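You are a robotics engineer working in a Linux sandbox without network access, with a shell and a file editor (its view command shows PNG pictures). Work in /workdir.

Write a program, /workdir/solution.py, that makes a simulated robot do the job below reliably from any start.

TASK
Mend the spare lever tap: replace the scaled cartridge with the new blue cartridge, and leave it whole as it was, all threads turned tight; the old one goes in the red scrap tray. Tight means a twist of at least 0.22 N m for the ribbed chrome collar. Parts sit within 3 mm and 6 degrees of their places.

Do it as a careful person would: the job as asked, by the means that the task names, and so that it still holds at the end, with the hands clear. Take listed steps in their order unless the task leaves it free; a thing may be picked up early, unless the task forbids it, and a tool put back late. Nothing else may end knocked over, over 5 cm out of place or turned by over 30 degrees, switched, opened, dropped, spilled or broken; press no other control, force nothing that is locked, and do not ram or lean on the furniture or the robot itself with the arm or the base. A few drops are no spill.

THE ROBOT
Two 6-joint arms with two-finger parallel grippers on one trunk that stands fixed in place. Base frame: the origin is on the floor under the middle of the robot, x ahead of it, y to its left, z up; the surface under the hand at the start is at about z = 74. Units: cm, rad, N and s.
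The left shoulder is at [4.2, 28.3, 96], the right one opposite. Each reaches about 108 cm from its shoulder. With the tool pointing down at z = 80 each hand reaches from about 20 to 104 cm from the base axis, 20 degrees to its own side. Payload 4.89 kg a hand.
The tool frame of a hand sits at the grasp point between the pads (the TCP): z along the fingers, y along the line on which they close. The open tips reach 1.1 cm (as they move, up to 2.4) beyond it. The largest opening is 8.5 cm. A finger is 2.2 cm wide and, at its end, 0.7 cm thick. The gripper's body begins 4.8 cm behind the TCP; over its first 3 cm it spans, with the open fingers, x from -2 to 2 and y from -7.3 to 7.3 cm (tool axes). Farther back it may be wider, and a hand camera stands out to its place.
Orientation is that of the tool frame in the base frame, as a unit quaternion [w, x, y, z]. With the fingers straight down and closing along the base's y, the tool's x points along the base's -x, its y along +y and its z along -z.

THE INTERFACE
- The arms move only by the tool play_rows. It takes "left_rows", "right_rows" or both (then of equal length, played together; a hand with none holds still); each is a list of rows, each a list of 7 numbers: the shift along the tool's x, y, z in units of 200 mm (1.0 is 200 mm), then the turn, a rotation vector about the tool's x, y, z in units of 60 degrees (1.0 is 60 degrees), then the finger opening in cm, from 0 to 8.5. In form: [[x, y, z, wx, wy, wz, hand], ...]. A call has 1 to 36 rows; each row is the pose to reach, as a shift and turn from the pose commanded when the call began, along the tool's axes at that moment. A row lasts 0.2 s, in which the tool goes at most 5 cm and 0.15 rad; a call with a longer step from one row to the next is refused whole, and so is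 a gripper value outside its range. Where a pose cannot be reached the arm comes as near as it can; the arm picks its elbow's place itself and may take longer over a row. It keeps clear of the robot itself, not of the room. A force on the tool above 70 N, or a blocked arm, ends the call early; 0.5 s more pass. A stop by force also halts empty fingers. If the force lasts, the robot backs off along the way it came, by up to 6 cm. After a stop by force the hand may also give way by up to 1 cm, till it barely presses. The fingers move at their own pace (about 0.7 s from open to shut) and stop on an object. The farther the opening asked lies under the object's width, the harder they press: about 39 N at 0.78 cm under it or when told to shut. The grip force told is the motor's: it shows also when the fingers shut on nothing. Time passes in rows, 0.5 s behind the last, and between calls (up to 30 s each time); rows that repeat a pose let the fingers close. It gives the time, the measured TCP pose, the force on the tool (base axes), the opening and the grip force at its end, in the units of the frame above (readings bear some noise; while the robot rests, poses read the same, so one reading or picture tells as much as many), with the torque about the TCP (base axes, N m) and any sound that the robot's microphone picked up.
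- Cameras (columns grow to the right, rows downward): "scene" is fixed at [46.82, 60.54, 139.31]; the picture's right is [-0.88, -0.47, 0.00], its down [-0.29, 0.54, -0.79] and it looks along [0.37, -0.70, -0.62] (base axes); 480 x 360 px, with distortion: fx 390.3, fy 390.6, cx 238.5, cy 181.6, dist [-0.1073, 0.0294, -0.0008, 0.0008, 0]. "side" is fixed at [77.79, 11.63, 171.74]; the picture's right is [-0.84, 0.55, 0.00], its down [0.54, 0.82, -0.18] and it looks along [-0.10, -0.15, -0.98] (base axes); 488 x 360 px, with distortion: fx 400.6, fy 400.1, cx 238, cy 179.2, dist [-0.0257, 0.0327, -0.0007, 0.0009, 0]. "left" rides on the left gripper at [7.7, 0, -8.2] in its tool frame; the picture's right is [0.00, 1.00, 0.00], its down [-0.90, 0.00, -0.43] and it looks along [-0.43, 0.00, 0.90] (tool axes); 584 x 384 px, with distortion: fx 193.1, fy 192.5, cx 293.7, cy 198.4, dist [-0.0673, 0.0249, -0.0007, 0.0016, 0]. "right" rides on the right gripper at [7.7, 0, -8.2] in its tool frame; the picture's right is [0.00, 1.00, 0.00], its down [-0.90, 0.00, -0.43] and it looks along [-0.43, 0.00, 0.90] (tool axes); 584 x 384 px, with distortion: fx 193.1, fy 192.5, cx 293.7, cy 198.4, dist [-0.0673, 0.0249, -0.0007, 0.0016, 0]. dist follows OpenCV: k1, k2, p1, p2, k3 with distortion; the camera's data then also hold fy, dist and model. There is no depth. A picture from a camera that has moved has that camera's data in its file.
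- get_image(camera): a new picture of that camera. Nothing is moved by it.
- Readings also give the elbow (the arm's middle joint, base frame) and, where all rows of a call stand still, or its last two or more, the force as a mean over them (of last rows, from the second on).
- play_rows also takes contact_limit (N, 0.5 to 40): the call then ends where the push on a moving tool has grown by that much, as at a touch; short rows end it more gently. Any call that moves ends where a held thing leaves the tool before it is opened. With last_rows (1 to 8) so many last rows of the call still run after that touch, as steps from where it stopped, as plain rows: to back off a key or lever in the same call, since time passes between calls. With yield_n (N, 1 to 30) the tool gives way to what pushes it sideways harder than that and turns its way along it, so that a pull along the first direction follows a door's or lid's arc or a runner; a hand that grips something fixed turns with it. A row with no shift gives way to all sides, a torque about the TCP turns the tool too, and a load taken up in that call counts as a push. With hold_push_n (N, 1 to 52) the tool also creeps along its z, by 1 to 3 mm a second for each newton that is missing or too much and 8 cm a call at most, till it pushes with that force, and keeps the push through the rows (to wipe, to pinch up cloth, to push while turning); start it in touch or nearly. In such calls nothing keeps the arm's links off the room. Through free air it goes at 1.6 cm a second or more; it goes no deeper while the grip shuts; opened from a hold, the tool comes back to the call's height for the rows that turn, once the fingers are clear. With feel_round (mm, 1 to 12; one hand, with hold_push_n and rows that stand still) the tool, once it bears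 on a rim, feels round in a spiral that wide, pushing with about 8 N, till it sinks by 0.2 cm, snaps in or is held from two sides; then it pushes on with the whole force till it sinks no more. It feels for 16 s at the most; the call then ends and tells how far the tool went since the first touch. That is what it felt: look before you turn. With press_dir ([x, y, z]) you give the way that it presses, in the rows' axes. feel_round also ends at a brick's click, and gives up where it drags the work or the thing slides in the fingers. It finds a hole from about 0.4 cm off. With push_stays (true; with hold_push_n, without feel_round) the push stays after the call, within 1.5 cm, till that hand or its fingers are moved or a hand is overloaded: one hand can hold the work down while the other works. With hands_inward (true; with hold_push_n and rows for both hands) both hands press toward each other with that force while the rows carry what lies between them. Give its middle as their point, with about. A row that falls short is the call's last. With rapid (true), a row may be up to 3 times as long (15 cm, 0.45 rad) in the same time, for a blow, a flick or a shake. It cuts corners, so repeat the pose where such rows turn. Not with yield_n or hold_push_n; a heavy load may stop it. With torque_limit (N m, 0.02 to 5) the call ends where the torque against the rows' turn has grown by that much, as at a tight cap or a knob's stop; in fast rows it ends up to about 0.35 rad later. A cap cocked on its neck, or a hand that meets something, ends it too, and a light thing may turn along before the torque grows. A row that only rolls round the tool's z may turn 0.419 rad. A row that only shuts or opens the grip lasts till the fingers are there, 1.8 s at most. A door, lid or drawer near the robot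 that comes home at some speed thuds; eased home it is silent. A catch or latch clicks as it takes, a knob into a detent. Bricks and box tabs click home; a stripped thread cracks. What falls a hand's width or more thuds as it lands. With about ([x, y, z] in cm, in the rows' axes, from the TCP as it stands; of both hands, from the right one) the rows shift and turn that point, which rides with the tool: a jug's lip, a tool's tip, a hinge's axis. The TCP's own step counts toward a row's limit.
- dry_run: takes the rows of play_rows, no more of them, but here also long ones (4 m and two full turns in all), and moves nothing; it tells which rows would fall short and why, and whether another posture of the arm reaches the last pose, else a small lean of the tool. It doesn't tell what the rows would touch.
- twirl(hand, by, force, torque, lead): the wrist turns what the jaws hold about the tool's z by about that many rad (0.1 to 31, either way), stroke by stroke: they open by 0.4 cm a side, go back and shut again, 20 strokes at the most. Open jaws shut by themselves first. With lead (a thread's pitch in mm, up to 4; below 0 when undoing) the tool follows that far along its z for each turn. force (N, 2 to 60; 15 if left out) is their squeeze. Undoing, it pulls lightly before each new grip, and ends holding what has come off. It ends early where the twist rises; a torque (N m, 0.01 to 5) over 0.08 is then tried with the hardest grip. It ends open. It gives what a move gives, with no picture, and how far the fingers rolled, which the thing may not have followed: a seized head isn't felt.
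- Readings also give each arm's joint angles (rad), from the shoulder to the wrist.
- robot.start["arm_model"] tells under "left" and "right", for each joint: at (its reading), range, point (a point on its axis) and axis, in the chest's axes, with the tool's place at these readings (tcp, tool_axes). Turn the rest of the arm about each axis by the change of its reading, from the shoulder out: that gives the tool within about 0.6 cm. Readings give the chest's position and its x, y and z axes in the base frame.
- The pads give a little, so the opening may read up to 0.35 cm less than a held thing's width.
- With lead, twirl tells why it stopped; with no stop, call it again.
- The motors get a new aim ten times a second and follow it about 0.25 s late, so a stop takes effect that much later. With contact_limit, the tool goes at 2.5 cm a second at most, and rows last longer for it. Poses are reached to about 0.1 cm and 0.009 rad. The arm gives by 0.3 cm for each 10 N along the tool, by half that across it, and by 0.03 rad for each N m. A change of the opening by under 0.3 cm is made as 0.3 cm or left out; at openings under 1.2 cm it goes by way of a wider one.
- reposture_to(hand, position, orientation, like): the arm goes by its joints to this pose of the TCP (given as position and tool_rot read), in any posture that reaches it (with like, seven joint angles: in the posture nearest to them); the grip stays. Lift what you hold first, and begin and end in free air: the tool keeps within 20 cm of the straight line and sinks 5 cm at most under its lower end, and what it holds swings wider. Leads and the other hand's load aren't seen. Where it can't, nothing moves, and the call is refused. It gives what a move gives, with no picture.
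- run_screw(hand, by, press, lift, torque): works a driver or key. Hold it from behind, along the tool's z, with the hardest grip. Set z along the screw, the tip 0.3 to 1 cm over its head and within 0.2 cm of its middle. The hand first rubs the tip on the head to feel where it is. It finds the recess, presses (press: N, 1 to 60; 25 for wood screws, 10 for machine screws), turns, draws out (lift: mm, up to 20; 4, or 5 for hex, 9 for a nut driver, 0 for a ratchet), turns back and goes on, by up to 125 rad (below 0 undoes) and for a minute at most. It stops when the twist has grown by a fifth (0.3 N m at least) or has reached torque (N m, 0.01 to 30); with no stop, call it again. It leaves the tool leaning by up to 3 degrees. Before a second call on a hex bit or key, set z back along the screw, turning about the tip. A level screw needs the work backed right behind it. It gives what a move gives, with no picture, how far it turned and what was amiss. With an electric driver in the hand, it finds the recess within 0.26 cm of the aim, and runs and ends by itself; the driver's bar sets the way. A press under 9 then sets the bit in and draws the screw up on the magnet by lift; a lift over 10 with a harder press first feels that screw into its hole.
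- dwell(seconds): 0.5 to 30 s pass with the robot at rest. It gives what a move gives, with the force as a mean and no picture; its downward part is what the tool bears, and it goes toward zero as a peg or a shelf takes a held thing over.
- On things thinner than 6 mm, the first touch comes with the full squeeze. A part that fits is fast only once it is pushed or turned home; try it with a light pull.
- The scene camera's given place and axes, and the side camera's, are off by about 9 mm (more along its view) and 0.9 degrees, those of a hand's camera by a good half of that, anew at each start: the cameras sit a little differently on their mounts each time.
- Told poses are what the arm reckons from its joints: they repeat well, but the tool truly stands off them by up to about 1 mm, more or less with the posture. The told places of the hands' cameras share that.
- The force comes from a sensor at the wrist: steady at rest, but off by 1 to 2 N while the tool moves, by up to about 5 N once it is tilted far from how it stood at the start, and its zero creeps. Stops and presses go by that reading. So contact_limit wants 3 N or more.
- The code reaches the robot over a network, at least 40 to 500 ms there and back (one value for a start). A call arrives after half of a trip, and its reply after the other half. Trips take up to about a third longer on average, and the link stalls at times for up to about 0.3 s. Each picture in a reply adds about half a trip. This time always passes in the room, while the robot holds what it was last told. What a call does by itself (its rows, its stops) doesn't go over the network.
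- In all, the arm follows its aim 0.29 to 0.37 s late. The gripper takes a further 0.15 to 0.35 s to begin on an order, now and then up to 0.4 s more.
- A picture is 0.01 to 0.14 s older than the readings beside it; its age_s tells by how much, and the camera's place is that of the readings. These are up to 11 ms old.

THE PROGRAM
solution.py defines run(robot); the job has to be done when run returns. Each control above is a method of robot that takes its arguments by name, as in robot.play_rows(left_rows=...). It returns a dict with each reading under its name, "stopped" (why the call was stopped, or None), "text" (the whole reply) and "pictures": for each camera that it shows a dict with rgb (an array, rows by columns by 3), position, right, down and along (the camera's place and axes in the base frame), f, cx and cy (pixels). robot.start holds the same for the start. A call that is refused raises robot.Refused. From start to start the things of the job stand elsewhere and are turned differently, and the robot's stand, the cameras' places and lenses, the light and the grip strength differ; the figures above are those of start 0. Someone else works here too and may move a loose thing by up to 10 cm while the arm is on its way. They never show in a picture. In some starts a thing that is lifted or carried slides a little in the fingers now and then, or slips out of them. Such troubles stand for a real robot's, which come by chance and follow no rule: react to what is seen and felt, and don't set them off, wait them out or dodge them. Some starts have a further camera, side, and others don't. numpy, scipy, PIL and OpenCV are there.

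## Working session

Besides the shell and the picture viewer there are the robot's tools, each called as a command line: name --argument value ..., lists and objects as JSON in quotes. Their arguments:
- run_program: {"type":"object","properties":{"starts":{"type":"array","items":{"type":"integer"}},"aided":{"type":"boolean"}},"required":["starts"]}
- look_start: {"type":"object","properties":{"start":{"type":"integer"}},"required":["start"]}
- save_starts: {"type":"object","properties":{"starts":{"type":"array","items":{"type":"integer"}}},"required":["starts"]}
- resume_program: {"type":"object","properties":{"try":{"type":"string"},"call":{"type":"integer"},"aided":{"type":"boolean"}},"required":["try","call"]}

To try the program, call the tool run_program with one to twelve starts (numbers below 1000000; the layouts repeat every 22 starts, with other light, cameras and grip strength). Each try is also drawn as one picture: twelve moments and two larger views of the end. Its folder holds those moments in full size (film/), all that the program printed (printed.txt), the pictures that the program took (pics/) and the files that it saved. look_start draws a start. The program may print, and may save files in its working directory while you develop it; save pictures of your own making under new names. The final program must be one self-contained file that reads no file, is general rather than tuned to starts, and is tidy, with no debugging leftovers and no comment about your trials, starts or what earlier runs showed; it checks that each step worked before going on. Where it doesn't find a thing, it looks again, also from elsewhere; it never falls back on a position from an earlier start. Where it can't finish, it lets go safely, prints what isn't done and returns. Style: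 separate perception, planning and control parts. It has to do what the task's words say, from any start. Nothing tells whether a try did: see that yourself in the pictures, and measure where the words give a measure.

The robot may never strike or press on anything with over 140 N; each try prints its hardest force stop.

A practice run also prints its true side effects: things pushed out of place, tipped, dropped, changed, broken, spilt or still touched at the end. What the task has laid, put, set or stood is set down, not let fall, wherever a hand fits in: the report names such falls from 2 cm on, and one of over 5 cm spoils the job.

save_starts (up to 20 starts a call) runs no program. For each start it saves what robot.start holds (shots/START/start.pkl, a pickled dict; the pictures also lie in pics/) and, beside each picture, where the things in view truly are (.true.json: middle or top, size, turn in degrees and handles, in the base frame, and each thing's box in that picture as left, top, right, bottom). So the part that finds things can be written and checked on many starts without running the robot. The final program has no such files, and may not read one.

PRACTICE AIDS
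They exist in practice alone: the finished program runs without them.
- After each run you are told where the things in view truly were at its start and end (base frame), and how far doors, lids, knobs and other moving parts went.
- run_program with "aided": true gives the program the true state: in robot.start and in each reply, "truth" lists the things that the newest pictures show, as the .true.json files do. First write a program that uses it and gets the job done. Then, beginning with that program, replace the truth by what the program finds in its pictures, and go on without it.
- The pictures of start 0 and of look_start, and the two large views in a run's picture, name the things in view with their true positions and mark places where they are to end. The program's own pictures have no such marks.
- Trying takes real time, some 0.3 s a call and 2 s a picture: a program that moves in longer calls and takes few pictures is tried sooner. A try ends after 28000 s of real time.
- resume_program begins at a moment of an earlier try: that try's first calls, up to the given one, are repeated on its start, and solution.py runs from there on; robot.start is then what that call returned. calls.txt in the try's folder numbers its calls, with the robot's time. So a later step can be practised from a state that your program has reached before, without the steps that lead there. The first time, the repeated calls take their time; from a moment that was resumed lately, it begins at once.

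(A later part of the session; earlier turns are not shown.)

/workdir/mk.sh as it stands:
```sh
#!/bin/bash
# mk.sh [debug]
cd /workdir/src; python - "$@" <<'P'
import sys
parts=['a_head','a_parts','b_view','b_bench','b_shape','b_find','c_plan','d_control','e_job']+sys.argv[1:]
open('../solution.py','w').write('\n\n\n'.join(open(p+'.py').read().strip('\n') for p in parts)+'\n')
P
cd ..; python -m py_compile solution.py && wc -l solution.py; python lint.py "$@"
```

```bash
cd /workdir && cat src/e_job.py
```

```text
# ============================================================================
# The job
# ============================================================================

class Job:
    """The steps of the repair. Each one starts from what is known of the bench, so it can be tried again."""

    COLLAR_TORQUE = 0.35

    def __init__(self, robot):
        self.robot, self.bench = robot, Bench()
        self.hands = [Hand(Arm(robot, side), self.bench) for side in ("left", "right")]
        self.hand = self.arm = self.planner = None

    def run(self):
        steps = [("find the tap, the tray and the new cartridge", self.survey),
                 ("take the lever off", self.remove_lever),
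                 ("unscrew the collar", self.remove_collar),
                 ("put the old cartridge in the scrap tray", self.scrap_old),
                 ("fit the new cartridge", self.fit_new),
                 ("screw the collar on tight", self.fit_collar),
                 ("fit the lever", self.fit_lever),
                 ("check the result", self.inspect)]
        for number, (task, step) in enumerate(steps):
            if not self.attempt(task, step):
                print("Not done:", "; ".join(task for task, _ in steps[number:]))
                break
        else:
            print("Done: the new cartridge is fitted, the tap is whole and the old cartridge is in the tray.")
        self.attempt("take the hands away", self.withdraw, search=False)

    def attempt(self, task, step, search=True):
        """Run a step till it works, taking stock between the tries."""
        for tries in range(8):
            try:
                if tries and self.hand:
                    self.hand.take_stock(search)
                step()
                return True
            except (Trouble, self.robot.Refused) as trouble:
                print(f"{task}: {trouble}")
        return False

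    # ---- Finding the things ------------------------------------------------

    def choose_hand(self, target):
        """Give the job to the hand whose shoulder is nearer, and move the other one aside."""
        self.hand, idle = sorted(self.hands, key=lambda hand: np.linalg.norm(hand.arm.kin.shoulder - target))
        self.arm, self.planner = self.hand.arm, self.hand.planner
        self.move_aside(idle)

    def move_aside(self, hand):
        outward = np.sign(hand.arm.kin.shoulder[1])
        if hand.arm.position[2] < 108:
            hand.go(placed(hand.arm.aim, (*hand.arm.position[:2], 108)) if self.bench.tap is None
                    else hand.arm.kin.rolled((58, outward * 12, 112), 0))
        hand.go(tool_pose((45, outward * 45, 112), np.pi))

    def overview(self):
        """Find the board and the tray from above; returns the picture."""
        bench = self.bench
        pictures = self.robot.start["pictures"].values()
        guesses = [find_board(View(picture, white=table_tint(View(picture)))) for picture in pictures]
        places = [board[:3, 3] for board in guesses if board is not None]
        target = np.median(places, 0) if places else np.array([78, -1, BOARD_Z])
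        for dx, dy in ((0, 0), (0, 0), (-8, 0), (0, 16), (0, -16), (6, 0)):
            self.choose_hand(target)
            y = np.clip(target[1], -20, 20) + dy
            self.hand.go(self.arm.kin.rolled((58 + dx, y, 112), 0, rad(20)))
            view = self.hand.look()
            board = find_board(view)
            tray = None if board is None else find_tray(view, board, 26)
            if tray is None:
                continue
            target = board[:3, 3]
            spans = [np.linalg.norm(hand.arm.kin.shoulder - target) for hand in (self.hand, *self.hands)]
            if spans[0] < min(spans) + 1.5:
                bench.board = board @ turn(z=np.pi * (apply(inverse(board), tray[:3, 3])[1] > 0))
                bench.tray = tray
                return view
        raise Trouble("the board with the tray is not in sight")

    def circle_tap(self):
        """Pictures of the tap from above and from several sides."""
        kin, axis, views = self.arm.kin, self.bench.tap[:3, 3], []
        ahead = apply(turn(z=kin.heading(axis)), (1, 0, 0))
        facing = np.pi * (self.bench.tap[0, 0] > 0) - yaw_of(self.bench.tap)
        for roll, tilt, back, height in ((0, 0, 3, 22), (0, 0, 2, 18), (0, 20, 0, 18.5), (50, 0, 1, 18),
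                                         (-50, 0, 1, 18), (140, 0, 1, 18)):
            tool = kin.rolled(axis - back * ahead + height * UP, 0, rad(tilt))
            tool = tool @ turn(z=rad(roll) + wrap(yaw_of(tool @ FLIP) + facing))
            if kin.spare([tool]) > Planner.SPARE:
                self.hand.go(tool)
                views.append(self.hand.look())
        return views

    def survey(self):
        """Find everything, and on the way the true place of the hand's camera."""
        bench = self.bench
        views = [self.overview()]
        hand = self.hand
        bench.tap = bench.board @ shift(2)
        bench.parts = {name: bench.seat(name) for name in (LEVER, COLLAR, OLD)}
        for _ in range(3):
            views += self.circle_tap()
            for reach in (14, 5):
                hand.mount, bench.board, _, _ = calibrate(views, hand.mount, bench.board, None, reach)
            tap = find_tap(views, bench.board)
            if tap is None:
                continue
            for reach in (3, 2):
                hand.mount, bench.board, tap, misses = calibrate(views, hand.mount, bench.board, tap, reach)
            bench.move_tap(tap)
            if len(misses) >= 12 and np.median(np.abs(misses)) < 0.5:
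                break
        else:
            raise Trouble("the tap's plate is not clearly in sight")
        bench.board = bench.board @ turn(z=np.pi * (bench.board[:3, 0] @ tap[:3, 0] < 0))
        bench.ring = find_ring(views[1], bench.board)
        hand.album = [views[1], views[0], *views[4:6]]
        self.watch_tray(views[1])
        lever, share = fit_seated(LEVER, views[1:4], bench, bench.seat(LEVER))
        if share < SURE:
            raise Trouble("the lever is not on the tap")
        self.lever_turn = yaw_of(inverse(bench.tap) @ lever)
        bench.parts[LEVER] = bench.seat(LEVER) @ turn(z=self.lever_turn)
        new, share = find_loose(NEW, views[:4], bench, bench.board[:3, 3], 34)
        if share > SURE:
            bench.parts[NEW] = new
        else:
            hand.lose(NEW, apply(bench.board, (0, 20, 0)))
            hand.locate(NEW)

    def watch_tray(self, view):
        """Bring the tray's pose up to date, and return how far it has moved."""
        bench, before = self.bench, self.bench.tray
        tray = find_tray(view, before, 14)
        if tray is None:
            trays = (find_tray(view, before, 30) for view in self.hand.look_at(before[:3, 3], 24, 3))
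            tray = next((tray for tray in trays if tray is not None), None)
        if tray is None:
            raise Trouble("the tray is not in sight")
        bench.tray = tray
        return gap(before, tray)[0]

    # ---- Work at the tap ---------------------------------------------------

    def grip_on_tap(self, name, tool):
        """Grip a part on the tap, following the tap if it has shifted."""
        hand, before = self.hand, self.bench.tap
        hand.line_up(tool)
        hand.watch_tap(hand.look())
        hand.grip(name, self.bench.tap @ inverse(before) @ tool, WIDTH[name])
        self.arm.relax()

    def watch_seated(self, name):
        """Measure a part on the tap from above; returns its height over its seat and its turn."""
        hand, bench = self.hand, self.bench
        view = hand.look()
        T, share = fit_seated(name, [view], bench, bench.parts[name])
        if share < SURE:
            hand.lose(name, bench.tap[:3, 3])
            raise Trouble(f"the {name} is not on the tap")
        bench.parts[name] = T
        seen_with = bench.tap
        hand.watch_tap(view)
        bench.parts[name] = seen_with @ inverse(bench.tap) @ bench.parts[name]
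        off = inverse(bench.seat(name)) @ bench.parts[name]
        return off[2, 3], yaw_of(off)

    def hold_over_tap(self, name):
        """Fetch a part and line it up, level, over the tap's axis."""
        hand, arm = self.hand, self.arm
        hand.fetch(name)
        for tries in range(5):
            tool, cost = self.planner.over_tap(name, arm.load[1], arm.aim, tries == 0, self.lever_turn)
            if not np.isfinite(cost):
                hand.park()
                raise Trouble(f"the {name} is held in a way that does not reach the tap")
            distance, angle = gap(arm.pose, tool)
            if tries and distance < 0.3 and angle < 0.05:
                arm.glide([tool], exact=True)
                return
            hand.go(tool)
            hand.watch_tap(hand.watch_load())
        raise Trouble(f"the {name} keeps shifting in the jaws")

    def held_over_seat(self, name):
        """Height of the held part over its seat."""
        return apply(inverse(self.bench.seat(name)), (self.arm.pose @ self.arm.load[1])[:3, 3])[2]

    def leave_on_tap(self, name):
        """Note that the held part now sits on the tap's axis."""
        T = inverse(self.bench.tap) @ self.arm.pose @ self.arm.load[1]
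        self.bench.parts[name] = self.bench.tap @ pose(T[2, 3] * UP, yaw_of(T) * UP)
        self.arm.load = None

    def missed(self, name):
        self.arm.relax()
        self.hand.rise(HOVER[name] - SEAT[name] - self.held_over_seat(name))
        return Trouble(f"the {name} did not go on straight")

    def push_top(self, name, tool, opening, force):
        """Press on the top of a part on the tap with the finger tips; returns the top's height over the part's seat."""
        hand, arm, seat = self.hand, self.arm, self.bench.seat(name)
        top = SECTIONS[name][-1][2]
        tool = placed(tool, apply(seat, (0, 0, top + finger_reach(opening))))
        hand.go(raised(tool, 2.0), exact=True)
        arm.fingers(opening)
        arm.tare()
        touched = arm.touch(raised(tool, -1.0), 4)
        if touched:
            arm.press(force, 10)
        height = arm.position[2] - tool[2, 3]
        arm.relax()
        hand.rise(2.0 - height)
        if not touched:
            hand.lose(name, seat[:3, 3])
            raise Trouble(f"the {name} is not on the tap")
        return height

    # ---- Taking the tap apart ----------------------------------------------

    def remove_lever(self):
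        hand, arm = self.hand, self.arm
        if self.bench.is_on_tap(LEVER):
            self.grip_on_tap(LEVER, self.planner.on_tap_grasp(LEVER))
            hand.take(LEVER)
            arm.line(raised(arm.aim, 3.0), step=1.5)
            if arm.force[2] < -10:
                arm.line(raised(arm.aim, -3.0), step=0.2)
                self.leave_on_tap(LEVER)
                hand.let_go(LEVER)
                raise Trouble("the lever did not come off its stem")
            hand.watch_load()
        hand.stow(LEVER)

    def remove_collar(self):
        hand, arm = self.hand, self.arm
        if self.bench.is_on_tap(COLLAR):
            self.grip_on_tap(COLLAR, self.planner.on_tap_grasp(COLLAR, 2.7))
            rise = (inverse(self.bench.seat(COLLAR)) @ self.bench.parts[COLLAR])[2, 3]
            left = 2 * np.pi * (THREAD_TURNS + 0.07 - max(rise, 0) / THREAD_PITCH)
            for _ in range(32):
                if left < 0.3 and not arm.tug(6):
                    break
                roll = arm.kin.solve(arm.aim)["roll"][0]
                angle = min(max(left, 0.7), 5.4)
                if roll - angle < -2.8:
                    arm.fingers(6.2)
                    arm.roll(min(angle, 2.7) - roll, step=0.41)
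                    arm.fingers(0)
                gain = angle / (2 * np.pi) * THREAD_PITCH
                arm.roll(-angle, gain, step=0.41, torque_limit=1.5)
                self.bench.parts[COLLAR] = raised(self.bench.parts[COLLAR], gain)
                left -= angle
            else:
                hand.let_go(COLLAR)
                raise Trouble("the collar did not come free")
            self.bench.parts[COLLAR] = arm.pose @ inverse(top_grasp(COLLAR, GRIP_HEIGHT[COLLAR]).tool)
            hand.take(COLLAR)
            hand.lift()
            hand.watch_load()
        hand.stow(COLLAR)

    def scrap_old(self):
        hand, arm, bench = self.hand, self.arm, self.bench
        if bench.is_on_tap(OLD):
            self.grip_on_tap(OLD, self.planner.old_grasp())
            hand.take(OLD)
            arm.line(raised(arm.aim, SEAT[OLD] - self.held_over_seat(OLD) - 2.7), step=0.45)
            hand.watch_load()
        else:
            hand.fetch(OLD)
        shifted = np.inf
        for _ in range(5):
            tool, cost = self.planner.in_tray(arm.load[1], arm.aim)
            if not np.isfinite(cost):
                hand.park()
                raise Trouble("the old cartridge is held in a way that does not reach the tray")
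            if shifted < 1:
                break
            hand.go(raised(tool, 3.0))
            view = hand.watch_load()
            hide_solids(view, part_solids(OLD, arm.pose @ arm.load[1]))
            shifted = self.watch_tray(view)
        hand.set_down(tool)
        if not bench.in_tray(apply(bench.parts[OLD], MIDDLE[OLD]), 1.2):
            raise Trouble("the old cartridge is not in the tray")

    # ---- Putting the tap together ------------------------------------------

    def start_new(self):
        """Stand the new cartridge in the mouth of the bore, as deep as the finger tips allow."""
        hand, arm = self.hand, self.arm
        self.hold_over_tap(NEW)
        tips = apply(arm.aim, [(x, 0, finger_reach(arm.width)) for x in (-1.1, 1.1)])[:, 2].min()
        way = min(tips - self.bench.tap[2, 3] - BORE_TOP - 0.25, HOVER[NEW] - BORE_TOP + 1.3)
        deepest = raised(arm.aim, -way)
        arm.tare()
        arm.touch(deepest, 4, 0.2)
        if self.held_over_seat(NEW) > BORE_TOP - SEAT[NEW] - 0.3:
            raise self.missed(NEW)
        arm.touch(deepest, 18, 0.15)
        self.leave_on_tap(NEW)
        hand.let_go(NEW)

    def fit_new(self):
        hand, arm, bench = self.hand, self.arm, self.bench
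        if not bench.is_on_tap(NEW):
            self.start_new()
        is_home = False
        for _ in range(5):
            hand.line_up(self.planner.on_tap_grasp(NEW, 0, TOP_GRIP_HEIGHT))
            height, twist = self.watch_seated(NEW)
            if is_home and abs(twist) < rad(2.5):
                if self.push_top(NEW, arm.aim, 0, 35) < 0.15:
                    return
            self.grip_on_tap(NEW, self.planner.on_tap_grasp(NEW, -twist / 2, TOP_GRIP_HEIGHT + max(-height, 0)))
            start = arm.position[2]
            if abs(twist) > 0.005:
                arm.roll(twist, step=0.1, torque_limit=0.5)
            arm.press(24, 12)
            height += arm.position[2] - start
            is_home = height < 0.5
            bench.parts[NEW] = bench.seat(NEW) @ shift(z=0 if is_home else height)
            arm.relax()
            hand.let_go(NEW)
        raise Trouble("the new cartridge does not go home")

    def start_collar(self):
        """Set the collar on its thread and give it the first part of a turn."""
        hand, arm = self.hand, self.arm
        self.hold_over_tap(COLLAR)
        arm.tare()
        arm.touch(raised(arm.aim, -self.held_over_seat(COLLAR)), 4, 0.3)
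        arm.press(5, 5)
        if self.held_over_seat(COLLAR) > SHORT_OF_SEAT[COLLAR] - 0.1:
            raise self.missed(COLLAR)
        arm.swing(self.bench.tap[:3, 3], 1.0, torque_limit=0.25)
        self.leave_on_tap(COLLAR)
        hand.let_go(COLLAR)

    def spin_collar(self):
        """Run the gripped collar down most of its thread; returns whether it turned freely all the way."""
        arm, stroke = self.arm, 5.0
        for _ in range(3):
            if not arm.roll(stroke, -stroke / (2 * np.pi) * THREAD_PITCH, step=0.41, torque_limit=0.2):
                return False
            arm.fingers(6.2)
            arm.roll(-stroke, step=0.41)
            arm.fingers(0)
        return True

    def fit_collar(self):
        hand, arm, bench = self.hand, self.arm, self.bench
        if not bench.is_on_tap(COLLAR):
            self.start_collar()
        rise = (inverse(bench.seat(COLLAR)) @ bench.parts[COLLAR])[2, 3]
        height = GRIP_HEIGHT[COLLAR] + np.clip(rise, 0, THREAD_TURNS * THREAD_PITCH) - rise
        self.grip_on_tap(COLLAR, self.planner.on_tap_grasp(COLLAR, -2.5, height))
        ran_down = self.spin_collar()
        tight = any(arm.twirl(12, force=30, lead=10 * THREAD_PITCH, torque=self.COLLAR_TORQUE) for _ in range(2))
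        bench.parts[COLLAR] = bench.seat(COLLAR)
        hand.let_go(COLLAR)
        if not (tight and ran_down):
            hand.line_up(self.planner.on_tap_grasp(COLLAR))
            height, _ = self.watch_seated(COLLAR)
            if not tight or height > 0.25:
                self.remove_collar()
                raise Trouble("the collar did not run down tight")

    def start_lever(self):
        """Slide the lever onto the stem, and keep hold of it."""
        arm = self.arm
        self.hold_over_tap(LEVER)
        arm.tare()
        arm.touch(raised(arm.aim, -self.held_over_seat(LEVER)), 4, 0.2)
        arm.press(12, 8)
        if self.held_over_seat(LEVER) > SHORT_OF_SEAT[LEVER] - 0.1:
            raise self.missed(LEVER)
        self.leave_on_tap(LEVER)

    def snap_lever(self):
        """Press the gripped lever home and let go of it; returns whether it stayed on under a pull."""
        arm = self.arm
        arm.press(36, 10)
        arm.relax()
        is_fast = arm.tug(6)
        if not is_fast:
            arm.press(10, 8)
            arm.relax()
        self.hand.let_go(LEVER)
        self.bench.parts[LEVER] = placed(self.bench.parts[LEVER], self.bench.seat(LEVER)[:3, 3])
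        return is_fast

    def fit_lever(self):
        hand, arm = self.hand, self.arm
        is_fast = False
        if not self.bench.is_on_tap(LEVER):
            self.start_lever()
            is_fast = self.snap_lever()
        for _ in range(4):
            hand.line_up(self.planner.on_tap_grasp(LEVER))
            height, twist = self.watch_seated(LEVER)
            if is_fast and height < 0.3 and abs(twist - self.lever_turn) < rad(3):
                return
            if not is_fast:
                self.push_top(LEVER, arm.aim, 2.0, 46)
            self.grip_on_tap(LEVER, self.planner.on_tap_grasp(LEVER))
            if abs(twist - self.lever_turn) > rad(2):
                arm.roll(twist - self.lever_turn, step=0.01, torque_limit=0.4)
            is_fast = self.snap_lever()
        raise Trouble("the lever does not snap on straight")

    # ---- The end -----------------------------------------------------------

    def inspect(self):
        """Make sure that the old cartridge is still in the tray."""
        hand, bench = self.hand, self.bench
        if not bench.in_tray(apply(bench.parts[OLD], MIDDLE[OLD]), 1.2):
            self.scrap_old()
        for view in hand.look_at(apply(bench.parts[OLD], MIDDLE[OLD]), 14, 1):
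            self.watch_tray(view)
            hand.watch(OLD)
        if not bench.in_tray(apply(bench.parts[OLD], MIDDLE[OLD]), 1.2):
            raise Trouble("the old cartridge is not in the tray")

    def withdraw(self):
        """Set down whatever is still held, and take the hand away from the bench."""
        if self.hand is not None:
            if self.arm.load:
                self.hand.park()
            elif self.planner.room([self.arm.aim], self.arm.width)[0] < 0.3:
                self.hand.back_out(min(self.arm.width + 1.5, 8.5))
            self.move_aside(self.hand)


def run(robot):
    Job(robot).run()
```

```bash
cd /workdir && cat src/d_control.py && ./mk.sh && ./mk.sh debug
```

```text
# ============================================================================
# Control
# ============================================================================

class Arm:
    """Moves one arm to absolute poses and keeps its latest readings.

    Its load, while it has one, is a part's name and the part's pose in the tool frame.
    """

    GIVE = np.array([0.028, 0.028, 0.056])

    def __init__(self, robot, side):
        self.robot = robot
        self.side = side
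        self.kin = Kinematics(robot.start, side)
        self.zero = np.zeros(3)
        self.load = None
        self.read({**robot.start, "stopped": None})
        self.aim = self.pose.copy()
        self.opening = min(8.5, self.width)

    def read(self, reply):
        w, x, y, z = reply[self.side + "_tool_rot"]
        self.pose = pose(reply[self.side + "_position"], Rotation.from_quat([x, y, z, w]).as_rotvec())
        self.width = reply[self.side + "_width"]
        self.raw_force = np.array(reply[self.side + "_ft_force"])
        self.stopped = reply["stopped"]
        self.lost_touch = "left the tool" in (self.stopped or "")
        if self.lost_touch:
            self.aim = self.pose.copy()
            if self.load:
                raise Dropped(f"the {self.load[0]} slipped out of the jaws")

    @property
    def position(self):
        return self.pose[:3, 3].copy()

    @property
    def force(self):
        return self.raw_force - self.zero

    def settle(self, seconds=0.6):
        self.read(self.robot.dwell(seconds=seconds))

    def tare(self):
        """Take the wrist sensor's zero; the hand must touch nothing."""
        self.settle(1.0)
        self.zero = self.raw_force.copy()

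    def resync(self):
        """Work out the commanded pose from the reached one and the load on the tool."""
        load = self.pose[:3, :3].T @ self.force
        self.aim = self.pose @ shift(*(-self.GIVE * load * (np.linalg.norm(load) > 2.5)))

    def play(self, poses, **options):
        """Go through the poses, one a row; returns False where the call was stopped."""
        for first in range(0, len(poses), 36):
            chunk = poses[first:first + 36]
            rows = []
            for T in chunk:
                D = inverse(self.aim) @ T
                rows.append([*map(float, D[:3, 3] / 20), *map(float, rotvec_of(D) / rad(60)), float(self.opening)])
            self.read(self.robot.play_rows(**{self.side + "_rows": rows}, **options))
            if self.lost_touch:
                nearest = np.argmin([np.dot(gap(self.pose, T), (1, 15)) for T in chunk])
                return self.play(poses[first + nearest:], **options)
            self.aim = chunk[-1].copy()
            if self.stopped or "hold_push_n" in options:
                self.resync()
                return not self.stopped
        return True

    def line(self, goal, step=2.0, angle=0.13, rest=1, **options):
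        return self.play(self.kin.between(self.aim, goal, step, angle) + [goal] * rest, **options)

    def glide(self, way, exact=False):
        """Follow closely spaced poses through free air, and make sure of the arrival."""
        poses, goal = [self.aim], way[-1]
        for T, following in zip(way, way[1:] + [None]):
            if following is None or np.any(np.array(gap(poses[-1], following)) > (2.1, 0.14)):
                poses += self.kin.between(poses[-1], T, 3.0, 0.14)
        arrived = self.play(poses[1:] + [goal])
        for _ in range(3):
            distance, angle = gap(self.pose, goal)
            if np.linalg.norm(self.force) > 12:
                self.resync()
                self.line(shift(*2 * unit(self.force)) @ self.pose)
                raise Trouble(f"the {self.side} hand met something on its way to {goal[:3, 3].round(1)}")
            if not arrived or distance > 1.5 or angle > 0.1:
                self.aim = self.pose.copy()
                raise Trouble(f"the {self.side} hand did not get to {goal[:3, 3].round(1)}")
            if distance < (0.06 if exact else 0.2) and angle < (0.008 if exact else 0.015):
                return
            self.aim = self.pose.copy()
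            arrived = self.line(goal)

    def roll(self, angle, rise=0.0, step=0.35, **options):
        """Turn about the tool's z (positive is clockwise from above) while rising."""
        count = int(np.ceil(abs(angle) / step))
        poses = [self.aim @ pose((0, 0, -rise * k / count), (0, 0, angle * k / count)) for k in range(1, count + 1)]
        return self.play(poses + poses[-1:], **options)

    def swing(self, point, angle, **options):
        """Turn clockwise about the vertical through a point."""
        angles = np.linspace(0, angle, 1 + int(np.ceil(abs(angle) / 0.1 + 1e-6)))[1:]
        poses = [pose(point, (0, 0, -a)) @ shift(*-point) @ self.aim for a in angles]
        return self.play(poses + poses[-1:], **options)

    def touch(self, goal, limit=5.0, step=0.25):
        """Move toward the goal until something is met; returns True if it was."""
        return not self.line(goal, step=step, rest=0, contact_limit=limit)

    def press(self, force, rows=8, **options):
        """Push straight down with the given force."""
        down = [float(v) for v in -self.aim[2, :3]]
        self.play([self.aim] * rows, hold_push_n=force, press_dir=down, **options)

    def relax(self):
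        """Take the load off what the hand has pressed or gripped."""
        for _ in range(3):
            if np.linalg.norm(self.force) > 3:
                self.resync()
                self.line(self.pose, rest=2)

    def tug(self, force):
        """Pull up in small steps at what the jaws hold; returns whether it bears the force, and then eases off."""
        start, before = self.position, self.aim
        while self.position[2] < start[2] + 0.5:
            self.line(raised(self.aim, 0.18), rest=2)
            if self.force[2] < -force:
                self.line(before)
                return True
        return False

    def fingers(self, opening):
        if abs(opening - self.opening) < 0.15:
            return
        self.opening = opening
        self.play([self.aim] * 2)
        for _ in range(3):
            before = self.width
            if abs(before - opening) < 0.2:
                break
            self.settle(0.5)
            if abs(self.width - before) < 0.05:
                break

    def twirl(self, angle, **options):
        """Turn what the jaws hold stroke by stroke; returns whether the twist rose to the torque asked for."""
        self.read(self.robot.twirl(hand=self.side, by=angle, **options))
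        self.aim = self.pose.copy()
        self.opening = min(8.5, self.width)
        return "torque" in (self.stopped or "")

    def picture(self):
        return self.robot.get_image(camera=self.side)["pictures"][self.side]


class Hand:
    """One arm with its camera and its planner: it looks for the parts, takes them and sets them down."""

    def __init__(self, arm, bench):
        self.arm, self.bench = arm, bench
        self.planner = Planner(arm.kin, bench)
        self.mount, self.white, self.album = np.eye(4), None, []
        self.lost, self.misses, self.grip_width = {}, 0, 0.0

    def go(self, goal, exact=False):
        way = self.planner.way(self.arm.aim, goal, self.arm.width, self.arm.load)
        if way is None:
            raise Trouble(f"there is no clear way to {goal[:3, 3].round(1)}")
        self.arm.glide(way, exact)
        self.feel_load()

    def rise(self, height):
        self.arm.glide([raised(self.arm.aim, height)])

    def draw_back(self):
        """Draw the hand back along its fingers, as far as there is room."""
        for length in (6, 4, 2):
            tool = self.arm.aim @ shift(z=-length)
            if self.arm.kin.spare([tool]) > 0 and self.planner.room([tool], self.arm.width)[0] > 0.3:
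                return self.arm.glide([tool])

    def look(self):
        picture = self.arm.picture()
        if self.white is None:
            self.white = table_tint(View(picture))
        view = View(picture, self.mount, self.white)
        view.hide_hand(self.arm.pose, self.arm.width)
        return view

    def look_from(self, tools, earlier=itertools.repeat(None)):
        """Pictures from those of the tool poses that can be reached."""
        views = []
        for tool, before in zip(tools, earlier):
            try:
                self.go(tool, exact=before is not None)
            except Dropped:
                raise
            except Trouble:
                continue
            if not self.arm.load:
                self.arm.fingers(8.5)
            views.append(self.look())
            views[-1].before = before
        return views

    def look_at(self, target, distance, count):
        """Pictures of a point from several sides."""
        return self.look_from(self.planner.vantages(target, distance, count, self.arm.load))

    def look_again(self):
        """Pictures from where the first ones of the bench were taken, to be compared with these."""
        return self.look_from([view.tool for view in self.album], self.album)

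    def lose(self, name, near):
        self.bench.parts.pop(name, None)
        self.lost[name] = near

    def take_stock(self, may_search):
        """After a mishap: put down what is left in the jaws, and find the lost parts again."""
        arm = self.arm
        if arm.load:
            arm.settle(1.0)
            if arm.width > 0.25:
                self.land()
            else:
                (name, held), arm.load = arm.load, None
                self.lose(name, (arm.pose @ held)[:3, 3])
        for name in list(self.lost) if may_search else ():
            self.locate(name)

    def land(self):
        """Set down by feel a part that may hang in the jaws in any way; it then has to be looked for."""
        arm, (name, held) = self.arm, self.arm.load
        arm.load = name, inverse(arm.pose) @ placed(arm.pose @ held, arm.position - 8 * UP)
        self.grip_width = arm.width
        self.lift()
        tool = self.planner.right_below(arm.aim, *arm.load)
        self.go(tool)
        arm.tare()
        arm.touch(raised(tool, -10), 3.5, 0.3)
        self.let_go(name)
        self.lose(name, arm.position)

    def sweeps(self, near):
        """Sets of pictures that cover ever more of the bench, each with the middle and the reach of its area."""
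        yield self.look_at(near, 22, 3), near, 24
        yield self.look_again(), self.bench.board[:3, 3], 45
        for x, y in ((0, 16), (0, -16), (14, 0), (6, 32), (6, -32), (-10, 0)):
            target = apply(self.bench.board, (x, y, 0))
            yield self.look_at(target, 22, 3), target, 24

    def locate(self, name):
        """Search for a lost part: on the tap, about where it was last, then all over the bench."""
        bench, near = self.bench, np.array([*self.lost[name][:2], BOARD_Z])
        T, share = None, 0.0
        if self.arm.position[2] < BOARD_Z + 12:
            self.draw_back()
        if np.linalg.norm(near - bench.tap[:3, 3]) < 5:
            T, share = find_on_tap(name, self.look_at(apply(bench.tap, (0, 0, 11)), 9, 3), bench)
        if share < CERTAIN:
            finds = (self.search(name, *sweep) for sweep in self.sweeps(near))
            T = next((find for find in finds if find is not None), T if share > LIKELY else None)
        if T is None:
            raise Trouble(f"the {name} is nowhere to be seen")
        bench.put(name, T)
        del self.lost[name]

    def search(self, name, views, target, reach):
        """Search pictures for a part, and make sure of it from close by; returns its pose or None."""
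        T, share = find_loose(name, views, self.bench, target, reach) if views else (None, 0)
        if share < 0.3:
            return None
        place = apply(T, MIDDLE[name])
        self.bench.parts[name] = T
        try:
            close = self.look_at(place, 10, 3)
        finally:
            del self.bench.parts[name]
        T, share = find_loose(name, close + views[:2], self.bench, place, 6, True)
        return T if share > SURE else None

    def watch_tap(self, view):
        """Bring the tap's pose up to date from a picture; if it has gone from there, find it again."""
        hide_solids(view, self.bench.solids(("floor", "plate")))
        if self.arm.load:
            hide_solids(view, part_solids(self.arm.load[0], self.arm.pose @ self.arm.load[1]))
        tap = follow_tap(view, self.bench.tap)
        if tap is None:
            tap = find_tap(self.look_at(self.bench.tap[:3, 3], 24, 4), self.bench.board)
            if tap is not None:
                self.bench.move_tap(tap)
            raise Trouble("the tap was not where it had been")
        self.bench.move_tap(tap)

    def watch(self, name):
        """Bring a part's pose up to date from a new picture, and return how it has moved."""
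        view, before = self.look(), self.bench.parts[name]
        T, share = follow_part(name, view, self.bench)
        if share < SURE + 0.06 - 0.05 * min(self.misses, 2):
            self.misses += 1
            self.lose(name, before[:3, 3])
            raise Trouble(f"the {name} was not where it had been")
        self.bench.parts[name], self.misses = T, 0
        if name != LEVER:
            T = T @ turn(z=-rotvec_of(inverse(before) @ T)[2])
        return T @ inverse(before)

    def feel_load(self):
        if self.arm.load and self.arm.width < self.grip_width - 0.25:
            raise Dropped(f"the jaws have lost their hold on the {self.arm.load[0]}")

    def watch_load(self):
        """Bring the held part's place in the jaws up to date from a new picture, which is returned."""
        self.feel_load()
        (name, held), view = self.arm.load, self.look()
        T, share = find_held(name, view, self.arm.pose, self.arm.pose @ held, self.bench.solids(("floor", "leaflet")))
        if share < LIKELY:
            raise Dropped(f"the {name} does not sit in the jaws as it should")
        self.arm.load = name, inverse(self.arm.pose) @ T
        return view

    def line_up(self, tool):
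        """Bring the jaws to the start of their way in to a grasp, and open them for a clear view."""
        self.go(tool @ shift(z=-Planner.APPROACH))
        if self.planner.room([self.arm.aim], 7.2)[0] > 0.5:
            self.arm.fingers(7.2)

    def grip(self, name, tool, width):
        """Go in along the fingers and shut them on a part; if it is not there as thought, it counts as lost."""
        arm, opening = self.arm, self.planner.opening(tool, name, width)
        arm.fingers(opening)
        arm.glide([tool @ shift(z=-Planner.APPROACH)], exact=True)
        arm.tare()
        if arm.touch(tool, 6, 0.5) and gap(arm.pose, tool)[0] > 0.35:
            problem = "the fingers met something on their way in"
        else:
            arm.fingers(0)
            if abs(arm.width - width) < 0.45:
                return
            problem = f"the jaws shut to {arm.width:.1f} cm instead of {width:.1f} cm"
        self.planner.failed.append(tool)
        self.back_out(opening)
        self.lose(name, self.bench.parts[name][:3, 3])
        raise Trouble(problem)

    def take(self, name):
        """Note that the gripped part moves with the hand from now on."""
        self.arm.load = name, inverse(self.arm.pose) @ self.bench.parts.pop(name)
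        self.grip_width = self.arm.width

    def pick(self, name, tool, width):
        self.line_up(tool)
        tool = self.watch(name) @ tool
        room = self.planner.room([tool], opening_for(width, True), None, (name,))[0]
        if room < -0.1 or self.arm.kin.spare([tool]) < 0:
            raise Trouble(f"the {name} has shifted")
        self.grip(name, tool, width)
        self.take(name)
        self.lift()
        self.watch_load()

    def lift(self):
        """Raise the held part clear of what it stood on or in."""
        arm, (name, held) = self.arm, self.arm.load
        if arm.touch(raised(arm.aim, self.planner.lift(arm.aim, arm.width, self.arm.load)), 14, 0.4):
            self.planner.failed.append(arm.pose)
            self.let_go(name)
            self.lose(name, (arm.pose @ held)[:3, 3])
            raise Trouble(f"the {name} did not come up")

    def back_out(self, opening):
        self.arm.fingers(opening)
        self.arm.line(self.arm.aim @ shift(z=-Planner.APPROACH), step=1.0)

    def let_go(self, name):
        """Open the jaws about a part and draw them back."""
        self.arm.load = None
        self.back_out(self.planner.opening(self.arm.aim, name, self.arm.width))

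    def set_down(self, tool, rests_at=None):
        """Lower the held part till it bears, let go of it and see where it stays."""
        arm, (name, held) = self.arm, self.arm.load
        planned = tool @ held
        self.go(raised(tool, 1.5))
        self.watch_load()
        arm.tare()
        if not arm.touch(raised(tool, -1.0), 3.5, 0.2):
            self.rise(2)
            raise Trouble(f"the {name} met no floor")
        T = arm.pose @ self.arm.load[1]
        self.bench.parts[name] = raised(T, planned[2, 3] - T[2, 3]) if rests_at is None else rests_at
        self.let_go(name)
        self.watch(name)

    def turn_over(self, name):
        """Make one move toward standing a fallen or badly placed part on a free spot."""
        move = self.planner.turn_over(name)
        if move is None:
            self.lose(name, self.bench.parts[name][:3, 3])
            raise Trouble(f"the {name} lies where it cannot be gripped")
        take_at, width, leave_at, rests_at = move
        self.pick(name, take_at, width)
        self.set_down(leave_at, rests_at)

    def park(self):
        name, held = self.arm.load
        tool = self.planner.parking(name, held, self.arm.aim)
        if tool is None or abs(self.grip_width - WIDTH[name]) > 1:
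            tool = self.planner.right_below(self.arm.aim, name, held)
        self.set_down(tool)

    def stow(self, name):
        """See to it that a part that is off the tap stands upright on the board."""
        if self.arm.load:
            self.park()
        for _ in range(4):
            if self.planner.is_parked(name):
                return
            self.turn_over(name)
        raise Trouble(f"the {name} would not stand")

    def fetch(self, name):
        """End up holding a loose part in a grasp that suits its place."""
        for _ in range(4):
            tool = self.planner.fitting_grasp(name)
            if tool is not None:
                return self.pick(name, tool, WIDTH[name])
            self.turn_over(name)
        raise Trouble(f"the {name} cannot be taken the right way round")
2467 solution.py
2553 solution.py
unused local look keep
unused local glide keep
unused local __getattr__ s
```

run_program --starts '[37,39,40,46,47,48,49,50,51,52,53,54]' --aided true

```text
start 37: the program ran to its end; ended at 667 s after 340 calls; force stops 0; side effects: none; picture: runs/028_start37/film.png
truly, at the start (base frame, cm): new blue cartridge middle [92.1, -20.5, 78.3], turned 148.0 degrees; ribbed chrome collar middle [86.5, -9.0, 84.1], turned -90.0 degrees; chrome tap lever middle [83.1, -9.0, 87.7], turned -90.0 degrees; scrap tray top [86.5, 10.0, 75.5], turned -90.0 degrees; spare lever tap middle [83.5, -9.0, 79.3], turned -90.0 degrees
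truly, at the end (base frame, cm): new blue cartridge middle [86.5, -9.0, 84.4], turned -90.0 degrees; ribbed chrome collar middle [86.5, -9.0, 84.1], turned 8.0 degrees; chrome tap lever middle [83.1, -9.0, 87.7], turned -90.0 degrees; scaled cartridge middle [85.9, 9.8, 78.7], turned -80.0 degrees; scrap tray top [86.5, 10.0, 75.5], turned -90.0 degrees
take the lever off: test drop
screw the collar on tight: the collar was not where it had been
Done: the new cartridge is fitted, the tap is whole and the old cartridge is in the tray.
calls 340 time 666.8 cpu 52

start 39: the program ran to its end; ended at 559 s after 278 calls; force stops 0; side effects: none; picture: runs/028_start39/film.png
truly, at the start (base frame, cm): new blue cartridge middle [83.1, -35.0, 78.3], turned -31.0 degrees; ribbed chrome collar middle [76.5, -14.0, 84.1], turned -90.0 degrees; chrome tap lever middle [73.1, -14.0, 87.7], turned -90.0 degrees; scrap tray top [76.5, 5.0, 75.5], turned -90.0 degrees; red scrap tray middle [76.5, 5.0, 76.2], turned -90.0 degrees
truly, at the end (base frame, cm): new blue cartridge middle [76.5, -14.0, 84.4], turned -91.0 degrees; ribbed chrome collar middle [76.5, -14.0, 84.1], turned -105.0 degrees; chrome tap lever middle [73.2, -14.0, 87.7], turned -90.0 degrees; scaled cartridge middle [75.9, 4.9, 78.7], turned -81.0 degrees; scrap tray top [76.5, 5.0, 75.5], turned -90.0 degrees
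Done: the new cartridge is fitted, the tap is whole and the old cartridge is in the tray.
calls 278 time 559.0 cpu 19

start 40: the program ran to its end; ended at 636 s after 315 calls; force stops 0; side effects: none; picture: runs/028_start40/film.png
truly, at the start (base frame, cm): new blue cartridge middle [79.6, -23.7, 78.3], turned -113.0 degrees; ribbed chrome collar middle [76.5, -9.0, 84.1], turned -90.0 degrees; chrome tap lever middle [73.1, -9.0, 87.7], turned -90.0 degrees; scrap tray top [76.5, 10.0, 75.5], turned -90.0 degrees; spare lever tap middle [73.5, -9.0, 79.3], turned -90.0 degrees; red scrap tray middle [76.5, 10.0, 76.2], turned -90.0 degrees
truly, at the end (base frame, cm): new blue cartridge middle [76.5, -9.0, 84.4], turned -88.0 degrees; ribbed chrome collar middle [76.5, -9.0, 84.1], turned -68.0 degrees; chrome tap lever middle [73.1, -9.0, 87.7], turned -91.0 degrees; scaled cartridge middle [76.1, 9.9, 78.7], turned -80.0 degrees; scrap tray top [76.5, 10.0, 75.5], turned -90.0 degrees
screw the collar on tight: test drop
Done: the new cartridge is fitted, the tap is whole and the old cartridge is in the tray.
calls 315 time 635.6 cpu 25

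start 46: the program ran to its end; ended at 576 s after 288 calls; force stops 0; side effects: none; picture: runs/028_start46/film.png
truly, at the start (base frame, cm): new blue cartridge middle [90.8, -4.4, 78.3], turned 31.0 degrees; ribbed chrome collar middle [81.5, 6.0, 84.1], turned -90.0 degrees; chrome tap lever middle [78.2, 6.0, 87.7], turned -90.0 degrees; scrap tray top [81.5, 25.0, 75.5], turned -90.0 degrees; red scrap tray middle [81.5, 25.0, 76.2], turned -90.0 degrees
truly, at the end (base frame, cm): new blue cartridge middle [81.5, 5.9, 84.4], turned -90.0 degrees; ribbed chrome collar middle [81.5, 5.9, 84.1], turned -98.0 degrees; chrome tap lever middle [78.2, 6.0, 87.7], turned -90.0 degrees; scaled cartridge middle [80.8, 25.0, 78.7], turned -100.0 degrees; scrap tray top [81.5, 25.0, 75.5], turned -90.0 degrees
screw the collar on tight: the collar was not where it had been
Done: the new cartridge is fitted, the tap is whole and the old cartridge is in the tray.
calls 288 time 576.3 cpu 27

start 47: the program ran to its end; ended at 636 s after 324 calls; force stops 0; side effects: none; picture: runs/028_start47/film.png
truly, at the start (base frame, cm): new blue cartridge middle [85.8, -4.6, 78.3], turned -21.0 degrees; ribbed chrome collar middle [86.5, 6.0, 84.1], turned -90.0 degrees; chrome tap lever middle [83.2, 6.0, 87.7], turned -90.0 degrees; scrap tray top [86.5, 25.0, 75.5], turned -90.0 degrees
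truly, at the end (base frame, cm): new blue cartridge middle [86.5, 5.9, 84.4], turned -93.0 degrees; ribbed chrome collar middle [86.5, 5.9, 84.1], turned -29.0 degrees; chrome tap lever middle [83.2, 5.9, 87.7], turned -90.0 degrees; scaled cartridge middle [86.0, 25.1, 78.7], turned -100.0 degrees; scrap tray top [86.5, 25.0, 75.5], turned -90.0 degrees
unscrew the collar: test drop
Done: the new cartridge is fitted, the tap is whole and the old cartridge is in the tray.
calls 324 time 635.6 cpu 36

start 48: the program ran to its end; ended at 665 s after 326 calls; force stops 0; side effects: none; picture: runs/028_start48/film.png
truly, at the start (base frame, cm): new blue cartridge middle [91.6, -16.6, 78.3], turned -39.0 degrees; ribbed chrome collar middle [86.5, -4.0, 84.1], turned -90.0 degrees; chrome tap lever middle [83.2, -4.0, 87.7], turned -90.0 degrees; scrap tray top [86.5, 15.0, 75.5], turned -90.0 degrees
truly, at the end (base frame, cm): new blue cartridge middle [86.5, -4.0, 84.4], turned -88.0 degrees; ribbed chrome collar middle [86.5, -4.0, 84.1], turned 74.0 degrees; chrome tap lever middle [83.2, -4.0, 87.7], turned -90.0 degrees; scaled cartridge middle [86.0, 14.9, 78.7], turned -82.0 degrees; scrap tray top [86.5, 15.0, 75.5], turned -90.0 degrees
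unscrew the collar: the collar slipped out of the jaws
screw the collar on tight: the collar slipped out of the jaws
fit the lever: test drop
Done: the new cartridge is fitted, the tap is whole and the old cartridge is in the tray.
calls 326 time 664.7 cpu 42

start 49: the program ran to its end; ended at 577 s after 293 calls; force stops 0; side effects: none; picture: runs/028_start49/film.png
truly, at the start (base frame, cm): new blue cartridge middle [79.6, -15.9, 78.3], turned 178.0 degrees; ribbed chrome collar middle [76.5, 1.0, 84.1], turned -90.0 degrees; chrome tap lever middle [73.2, 1.0, 87.7], turned -90.0 degrees; scrap tray top [76.5, 20.0, 75.5], turned -90.0 degrees; red scrap tray middle [76.5, 20.0, 76.2], turned -90.0 degrees
truly, at the end (base frame, cm): new blue cartridge middle [76.6, 1.0, 84.4], turned -88.0 degrees; ribbed chrome collar middle [76.6, 1.0, 84.1], turned -158.0 degrees; chrome tap lever middle [73.2, 1.0, 87.7], turned -90.0 degrees; scaled cartridge middle [75.9, 20.0, 78.7], turned -100.0 degrees; scrap tray top [76.5, 20.0, 75.5], turned -90.0 degrees
unscrew the collar: test drop
Done: the new cartridge is fitted, the tap is whole and the old cartridge is in the tray.
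calls 293 time 576.9 cpu 28

start 50: the program ran to its end; ended at 536 s after 265 calls; force stops 0; side effects: none; picture: runs/028_start50/film.png
truly, at the start (base frame, cm): new blue cartridge middle [95.1, -12.5, 78.3], turned -127.0 degrees; ribbed chrome collar middle [86.5, -4.0, 84.1], turned -90.0 degrees; chrome tap lever middle [83.1, -4.0, 87.7], turned -90.0 degrees; scrap tray top [86.5, 15.0, 75.5], turned -90.0 degrees; red scrap tray middle [86.5, 15.0, 76.2], turned -90.0 degrees
truly, at the end (base frame, cm): new blue cartridge middle [86.5, -4.0, 84.4], turned -91.0 degrees; ribbed chrome collar middle [86.5, -4.0, 84.1], turned -44.0 degrees; chrome tap lever middle [83.2, -4.0, 87.7], turned -90.0 degrees; scaled cartridge middle [86.0, 14.9, 78.7], turned -80.0 degrees; scrap tray top [86.5, 15.0, 75.5], turned -90.0 degrees
unscrew the collar: test drop
Done: the new cartridge is fitted, the tap is whole and the old cartridge is in the tray.
calls 265 time 535.6 cpu 19

start 51: the program ran to its end; ended at 603 s after 298 calls; force stops 0; side effects: none; picture: runs/028_start51/film.png
truly, at the start (base frame, cm): new blue cartridge middle [92.3, -27.7, 78.3], turned -95.0 degrees; ribbed chrome collar middle [86.5, -9.0, 84.1], turned -90.0 degrees; chrome tap lever middle [83.1, -9.0, 87.7], turned -90.0 degrees; scrap tray top [86.5, 10.0, 75.5], turned -90.0 degrees
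truly, at the end (base frame, cm): new blue cartridge middle [86.5, -9.0, 84.4], turned -89.0 degrees; ribbed chrome collar middle [86.5, -9.0, 84.1], turned 132.0 degrees; chrome tap lever middle [83.2, -9.0, 87.7], turned -90.0 degrees; scaled cartridge middle [86.0, 9.9, 78.7], turned -80.0 degrees; scrap tray top [86.5, 10.0, 75.5], turned -90.0 degrees
unscrew the collar: test drop
Done: the new cartridge is fitted, the tap is whole and the old cartridge is in the tray.
calls 298 time 602.8 cpu 34

start 52: the program ran to its end; ended at 640 s after 324 calls; force stops 0; side effects: none; picture: runs/028_start52/film.png
truly, at the start (base frame, cm): new blue cartridge middle [90.1, -11.6, 78.3], turned 2.0 degrees; ribbed chrome collar middle [81.5, -9.0, 84.1], turned -90.0 degrees; chrome tap lever middle [78.1, -9.0, 87.7], turned -90.0 degrees; scrap tray top [81.5, 10.0, 75.5], turned -90.0 degrees
truly, at the end (base frame, cm): new blue cartridge middle [81.5, -9.0, 84.4], turned -88.0 degrees; ribbed chrome collar middle [81.5, -9.0, 84.1], turned -74.0 degrees; chrome tap lever middle [78.2, -9.0, 87.7], turned -90.0 degrees; scaled cartridge middle [81.0, 9.8, 78.7], turned -80.0 degrees; scrap tray top [81.5, 10.0, 75.5], turned -90.0 degrees
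screw the collar on tight: test drop
Done: the new cartridge is fitted, the tap is whole and the old cartridge is in the tray.
calls 324 time 639.7 cpu 27

start 53: the program ran to its end; ended at 815 s after 382 calls; force stops 0; side effects: none; picture: runs/028_start53/film.png
truly, at the start (base frame, cm): new blue cartridge middle [96.3, -7.9, 78.3], turned 30.0 degrees; ribbed chrome collar middle [86.5, -4.0, 84.1], turned -90.0 degrees; chrome tap lever middle [83.1, -4.0, 87.7], turned -90.0 degrees; scrap tray top [86.5, 15.0, 75.5], turned -90.0 degrees
truly, at the end (base frame, cm): new blue cartridge middle [86.5, -4.0, 84.4], turned -90.0 degrees; ribbed chrome collar middle [86.5, -4.0, 84.1], turned 22.0 degrees; chrome tap lever middle [83.2, -4.0, 87.7], turned -90.0 degrees; scaled cartridge middle [86.0, 15.0, 78.7], turned -79.0 degrees; scrap tray top [86.5, 15.0, 75.5], turned -90.0 degrees
screw the collar on tight: the collar slipped out of the jaws
screw the collar on tight: test drop
screw the collar on tight: the collar was not where it had been
screw the collar on tight: the right hand met something on its way to [86.5 -4.  91.6]
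Done: the new cartridge is fitted, the tap is whole and the old cartridge is in the tray.
calls 382 time 814.6 cpu 72

start 54: the program ran to its end; ended at 602 s after 292 calls; force stops 0; side effects: none; picture: runs/028_start54/film.png
truly, at the start (base frame, cm): new blue cartridge middle [86.3, -5.1, 78.3], turned 30.0 degrees; ribbed chrome collar middle [76.5, 1.0, 84.1], turned -90.0 degrees; chrome tap lever middle [73.2, 1.0, 87.7], turned -90.0 degrees; scrap tray top [76.5, 20.0, 75.5], turned -90.0 degrees; red scrap tray middle [76.5, 20.0, 76.2], turned -90.0 degrees; spare lever tap middle [73.5, 1.0, 79.3], turned -90.0 degrees
truly, at the end (base frame, cm): new blue cartridge middle [76.4, 1.0, 84.4], turned -91.0 degrees; ribbed chrome collar middle [76.4, 1.0, 84.1], turned -84.0 degrees; chrome tap lever middle [73.1, 1.0, 87.7], turned -91.0 degrees; scaled cartridge middle [75.9, 20.2, 78.7], turned -100.0 degrees; scrap tray top [76.5, 20.0, 75.5], turned -90.0 degrees
Done: the new cartridge is fitted, the tap is whole and the old cartridge is in the tray.
calls 292 time 601.8 cpu 20
```

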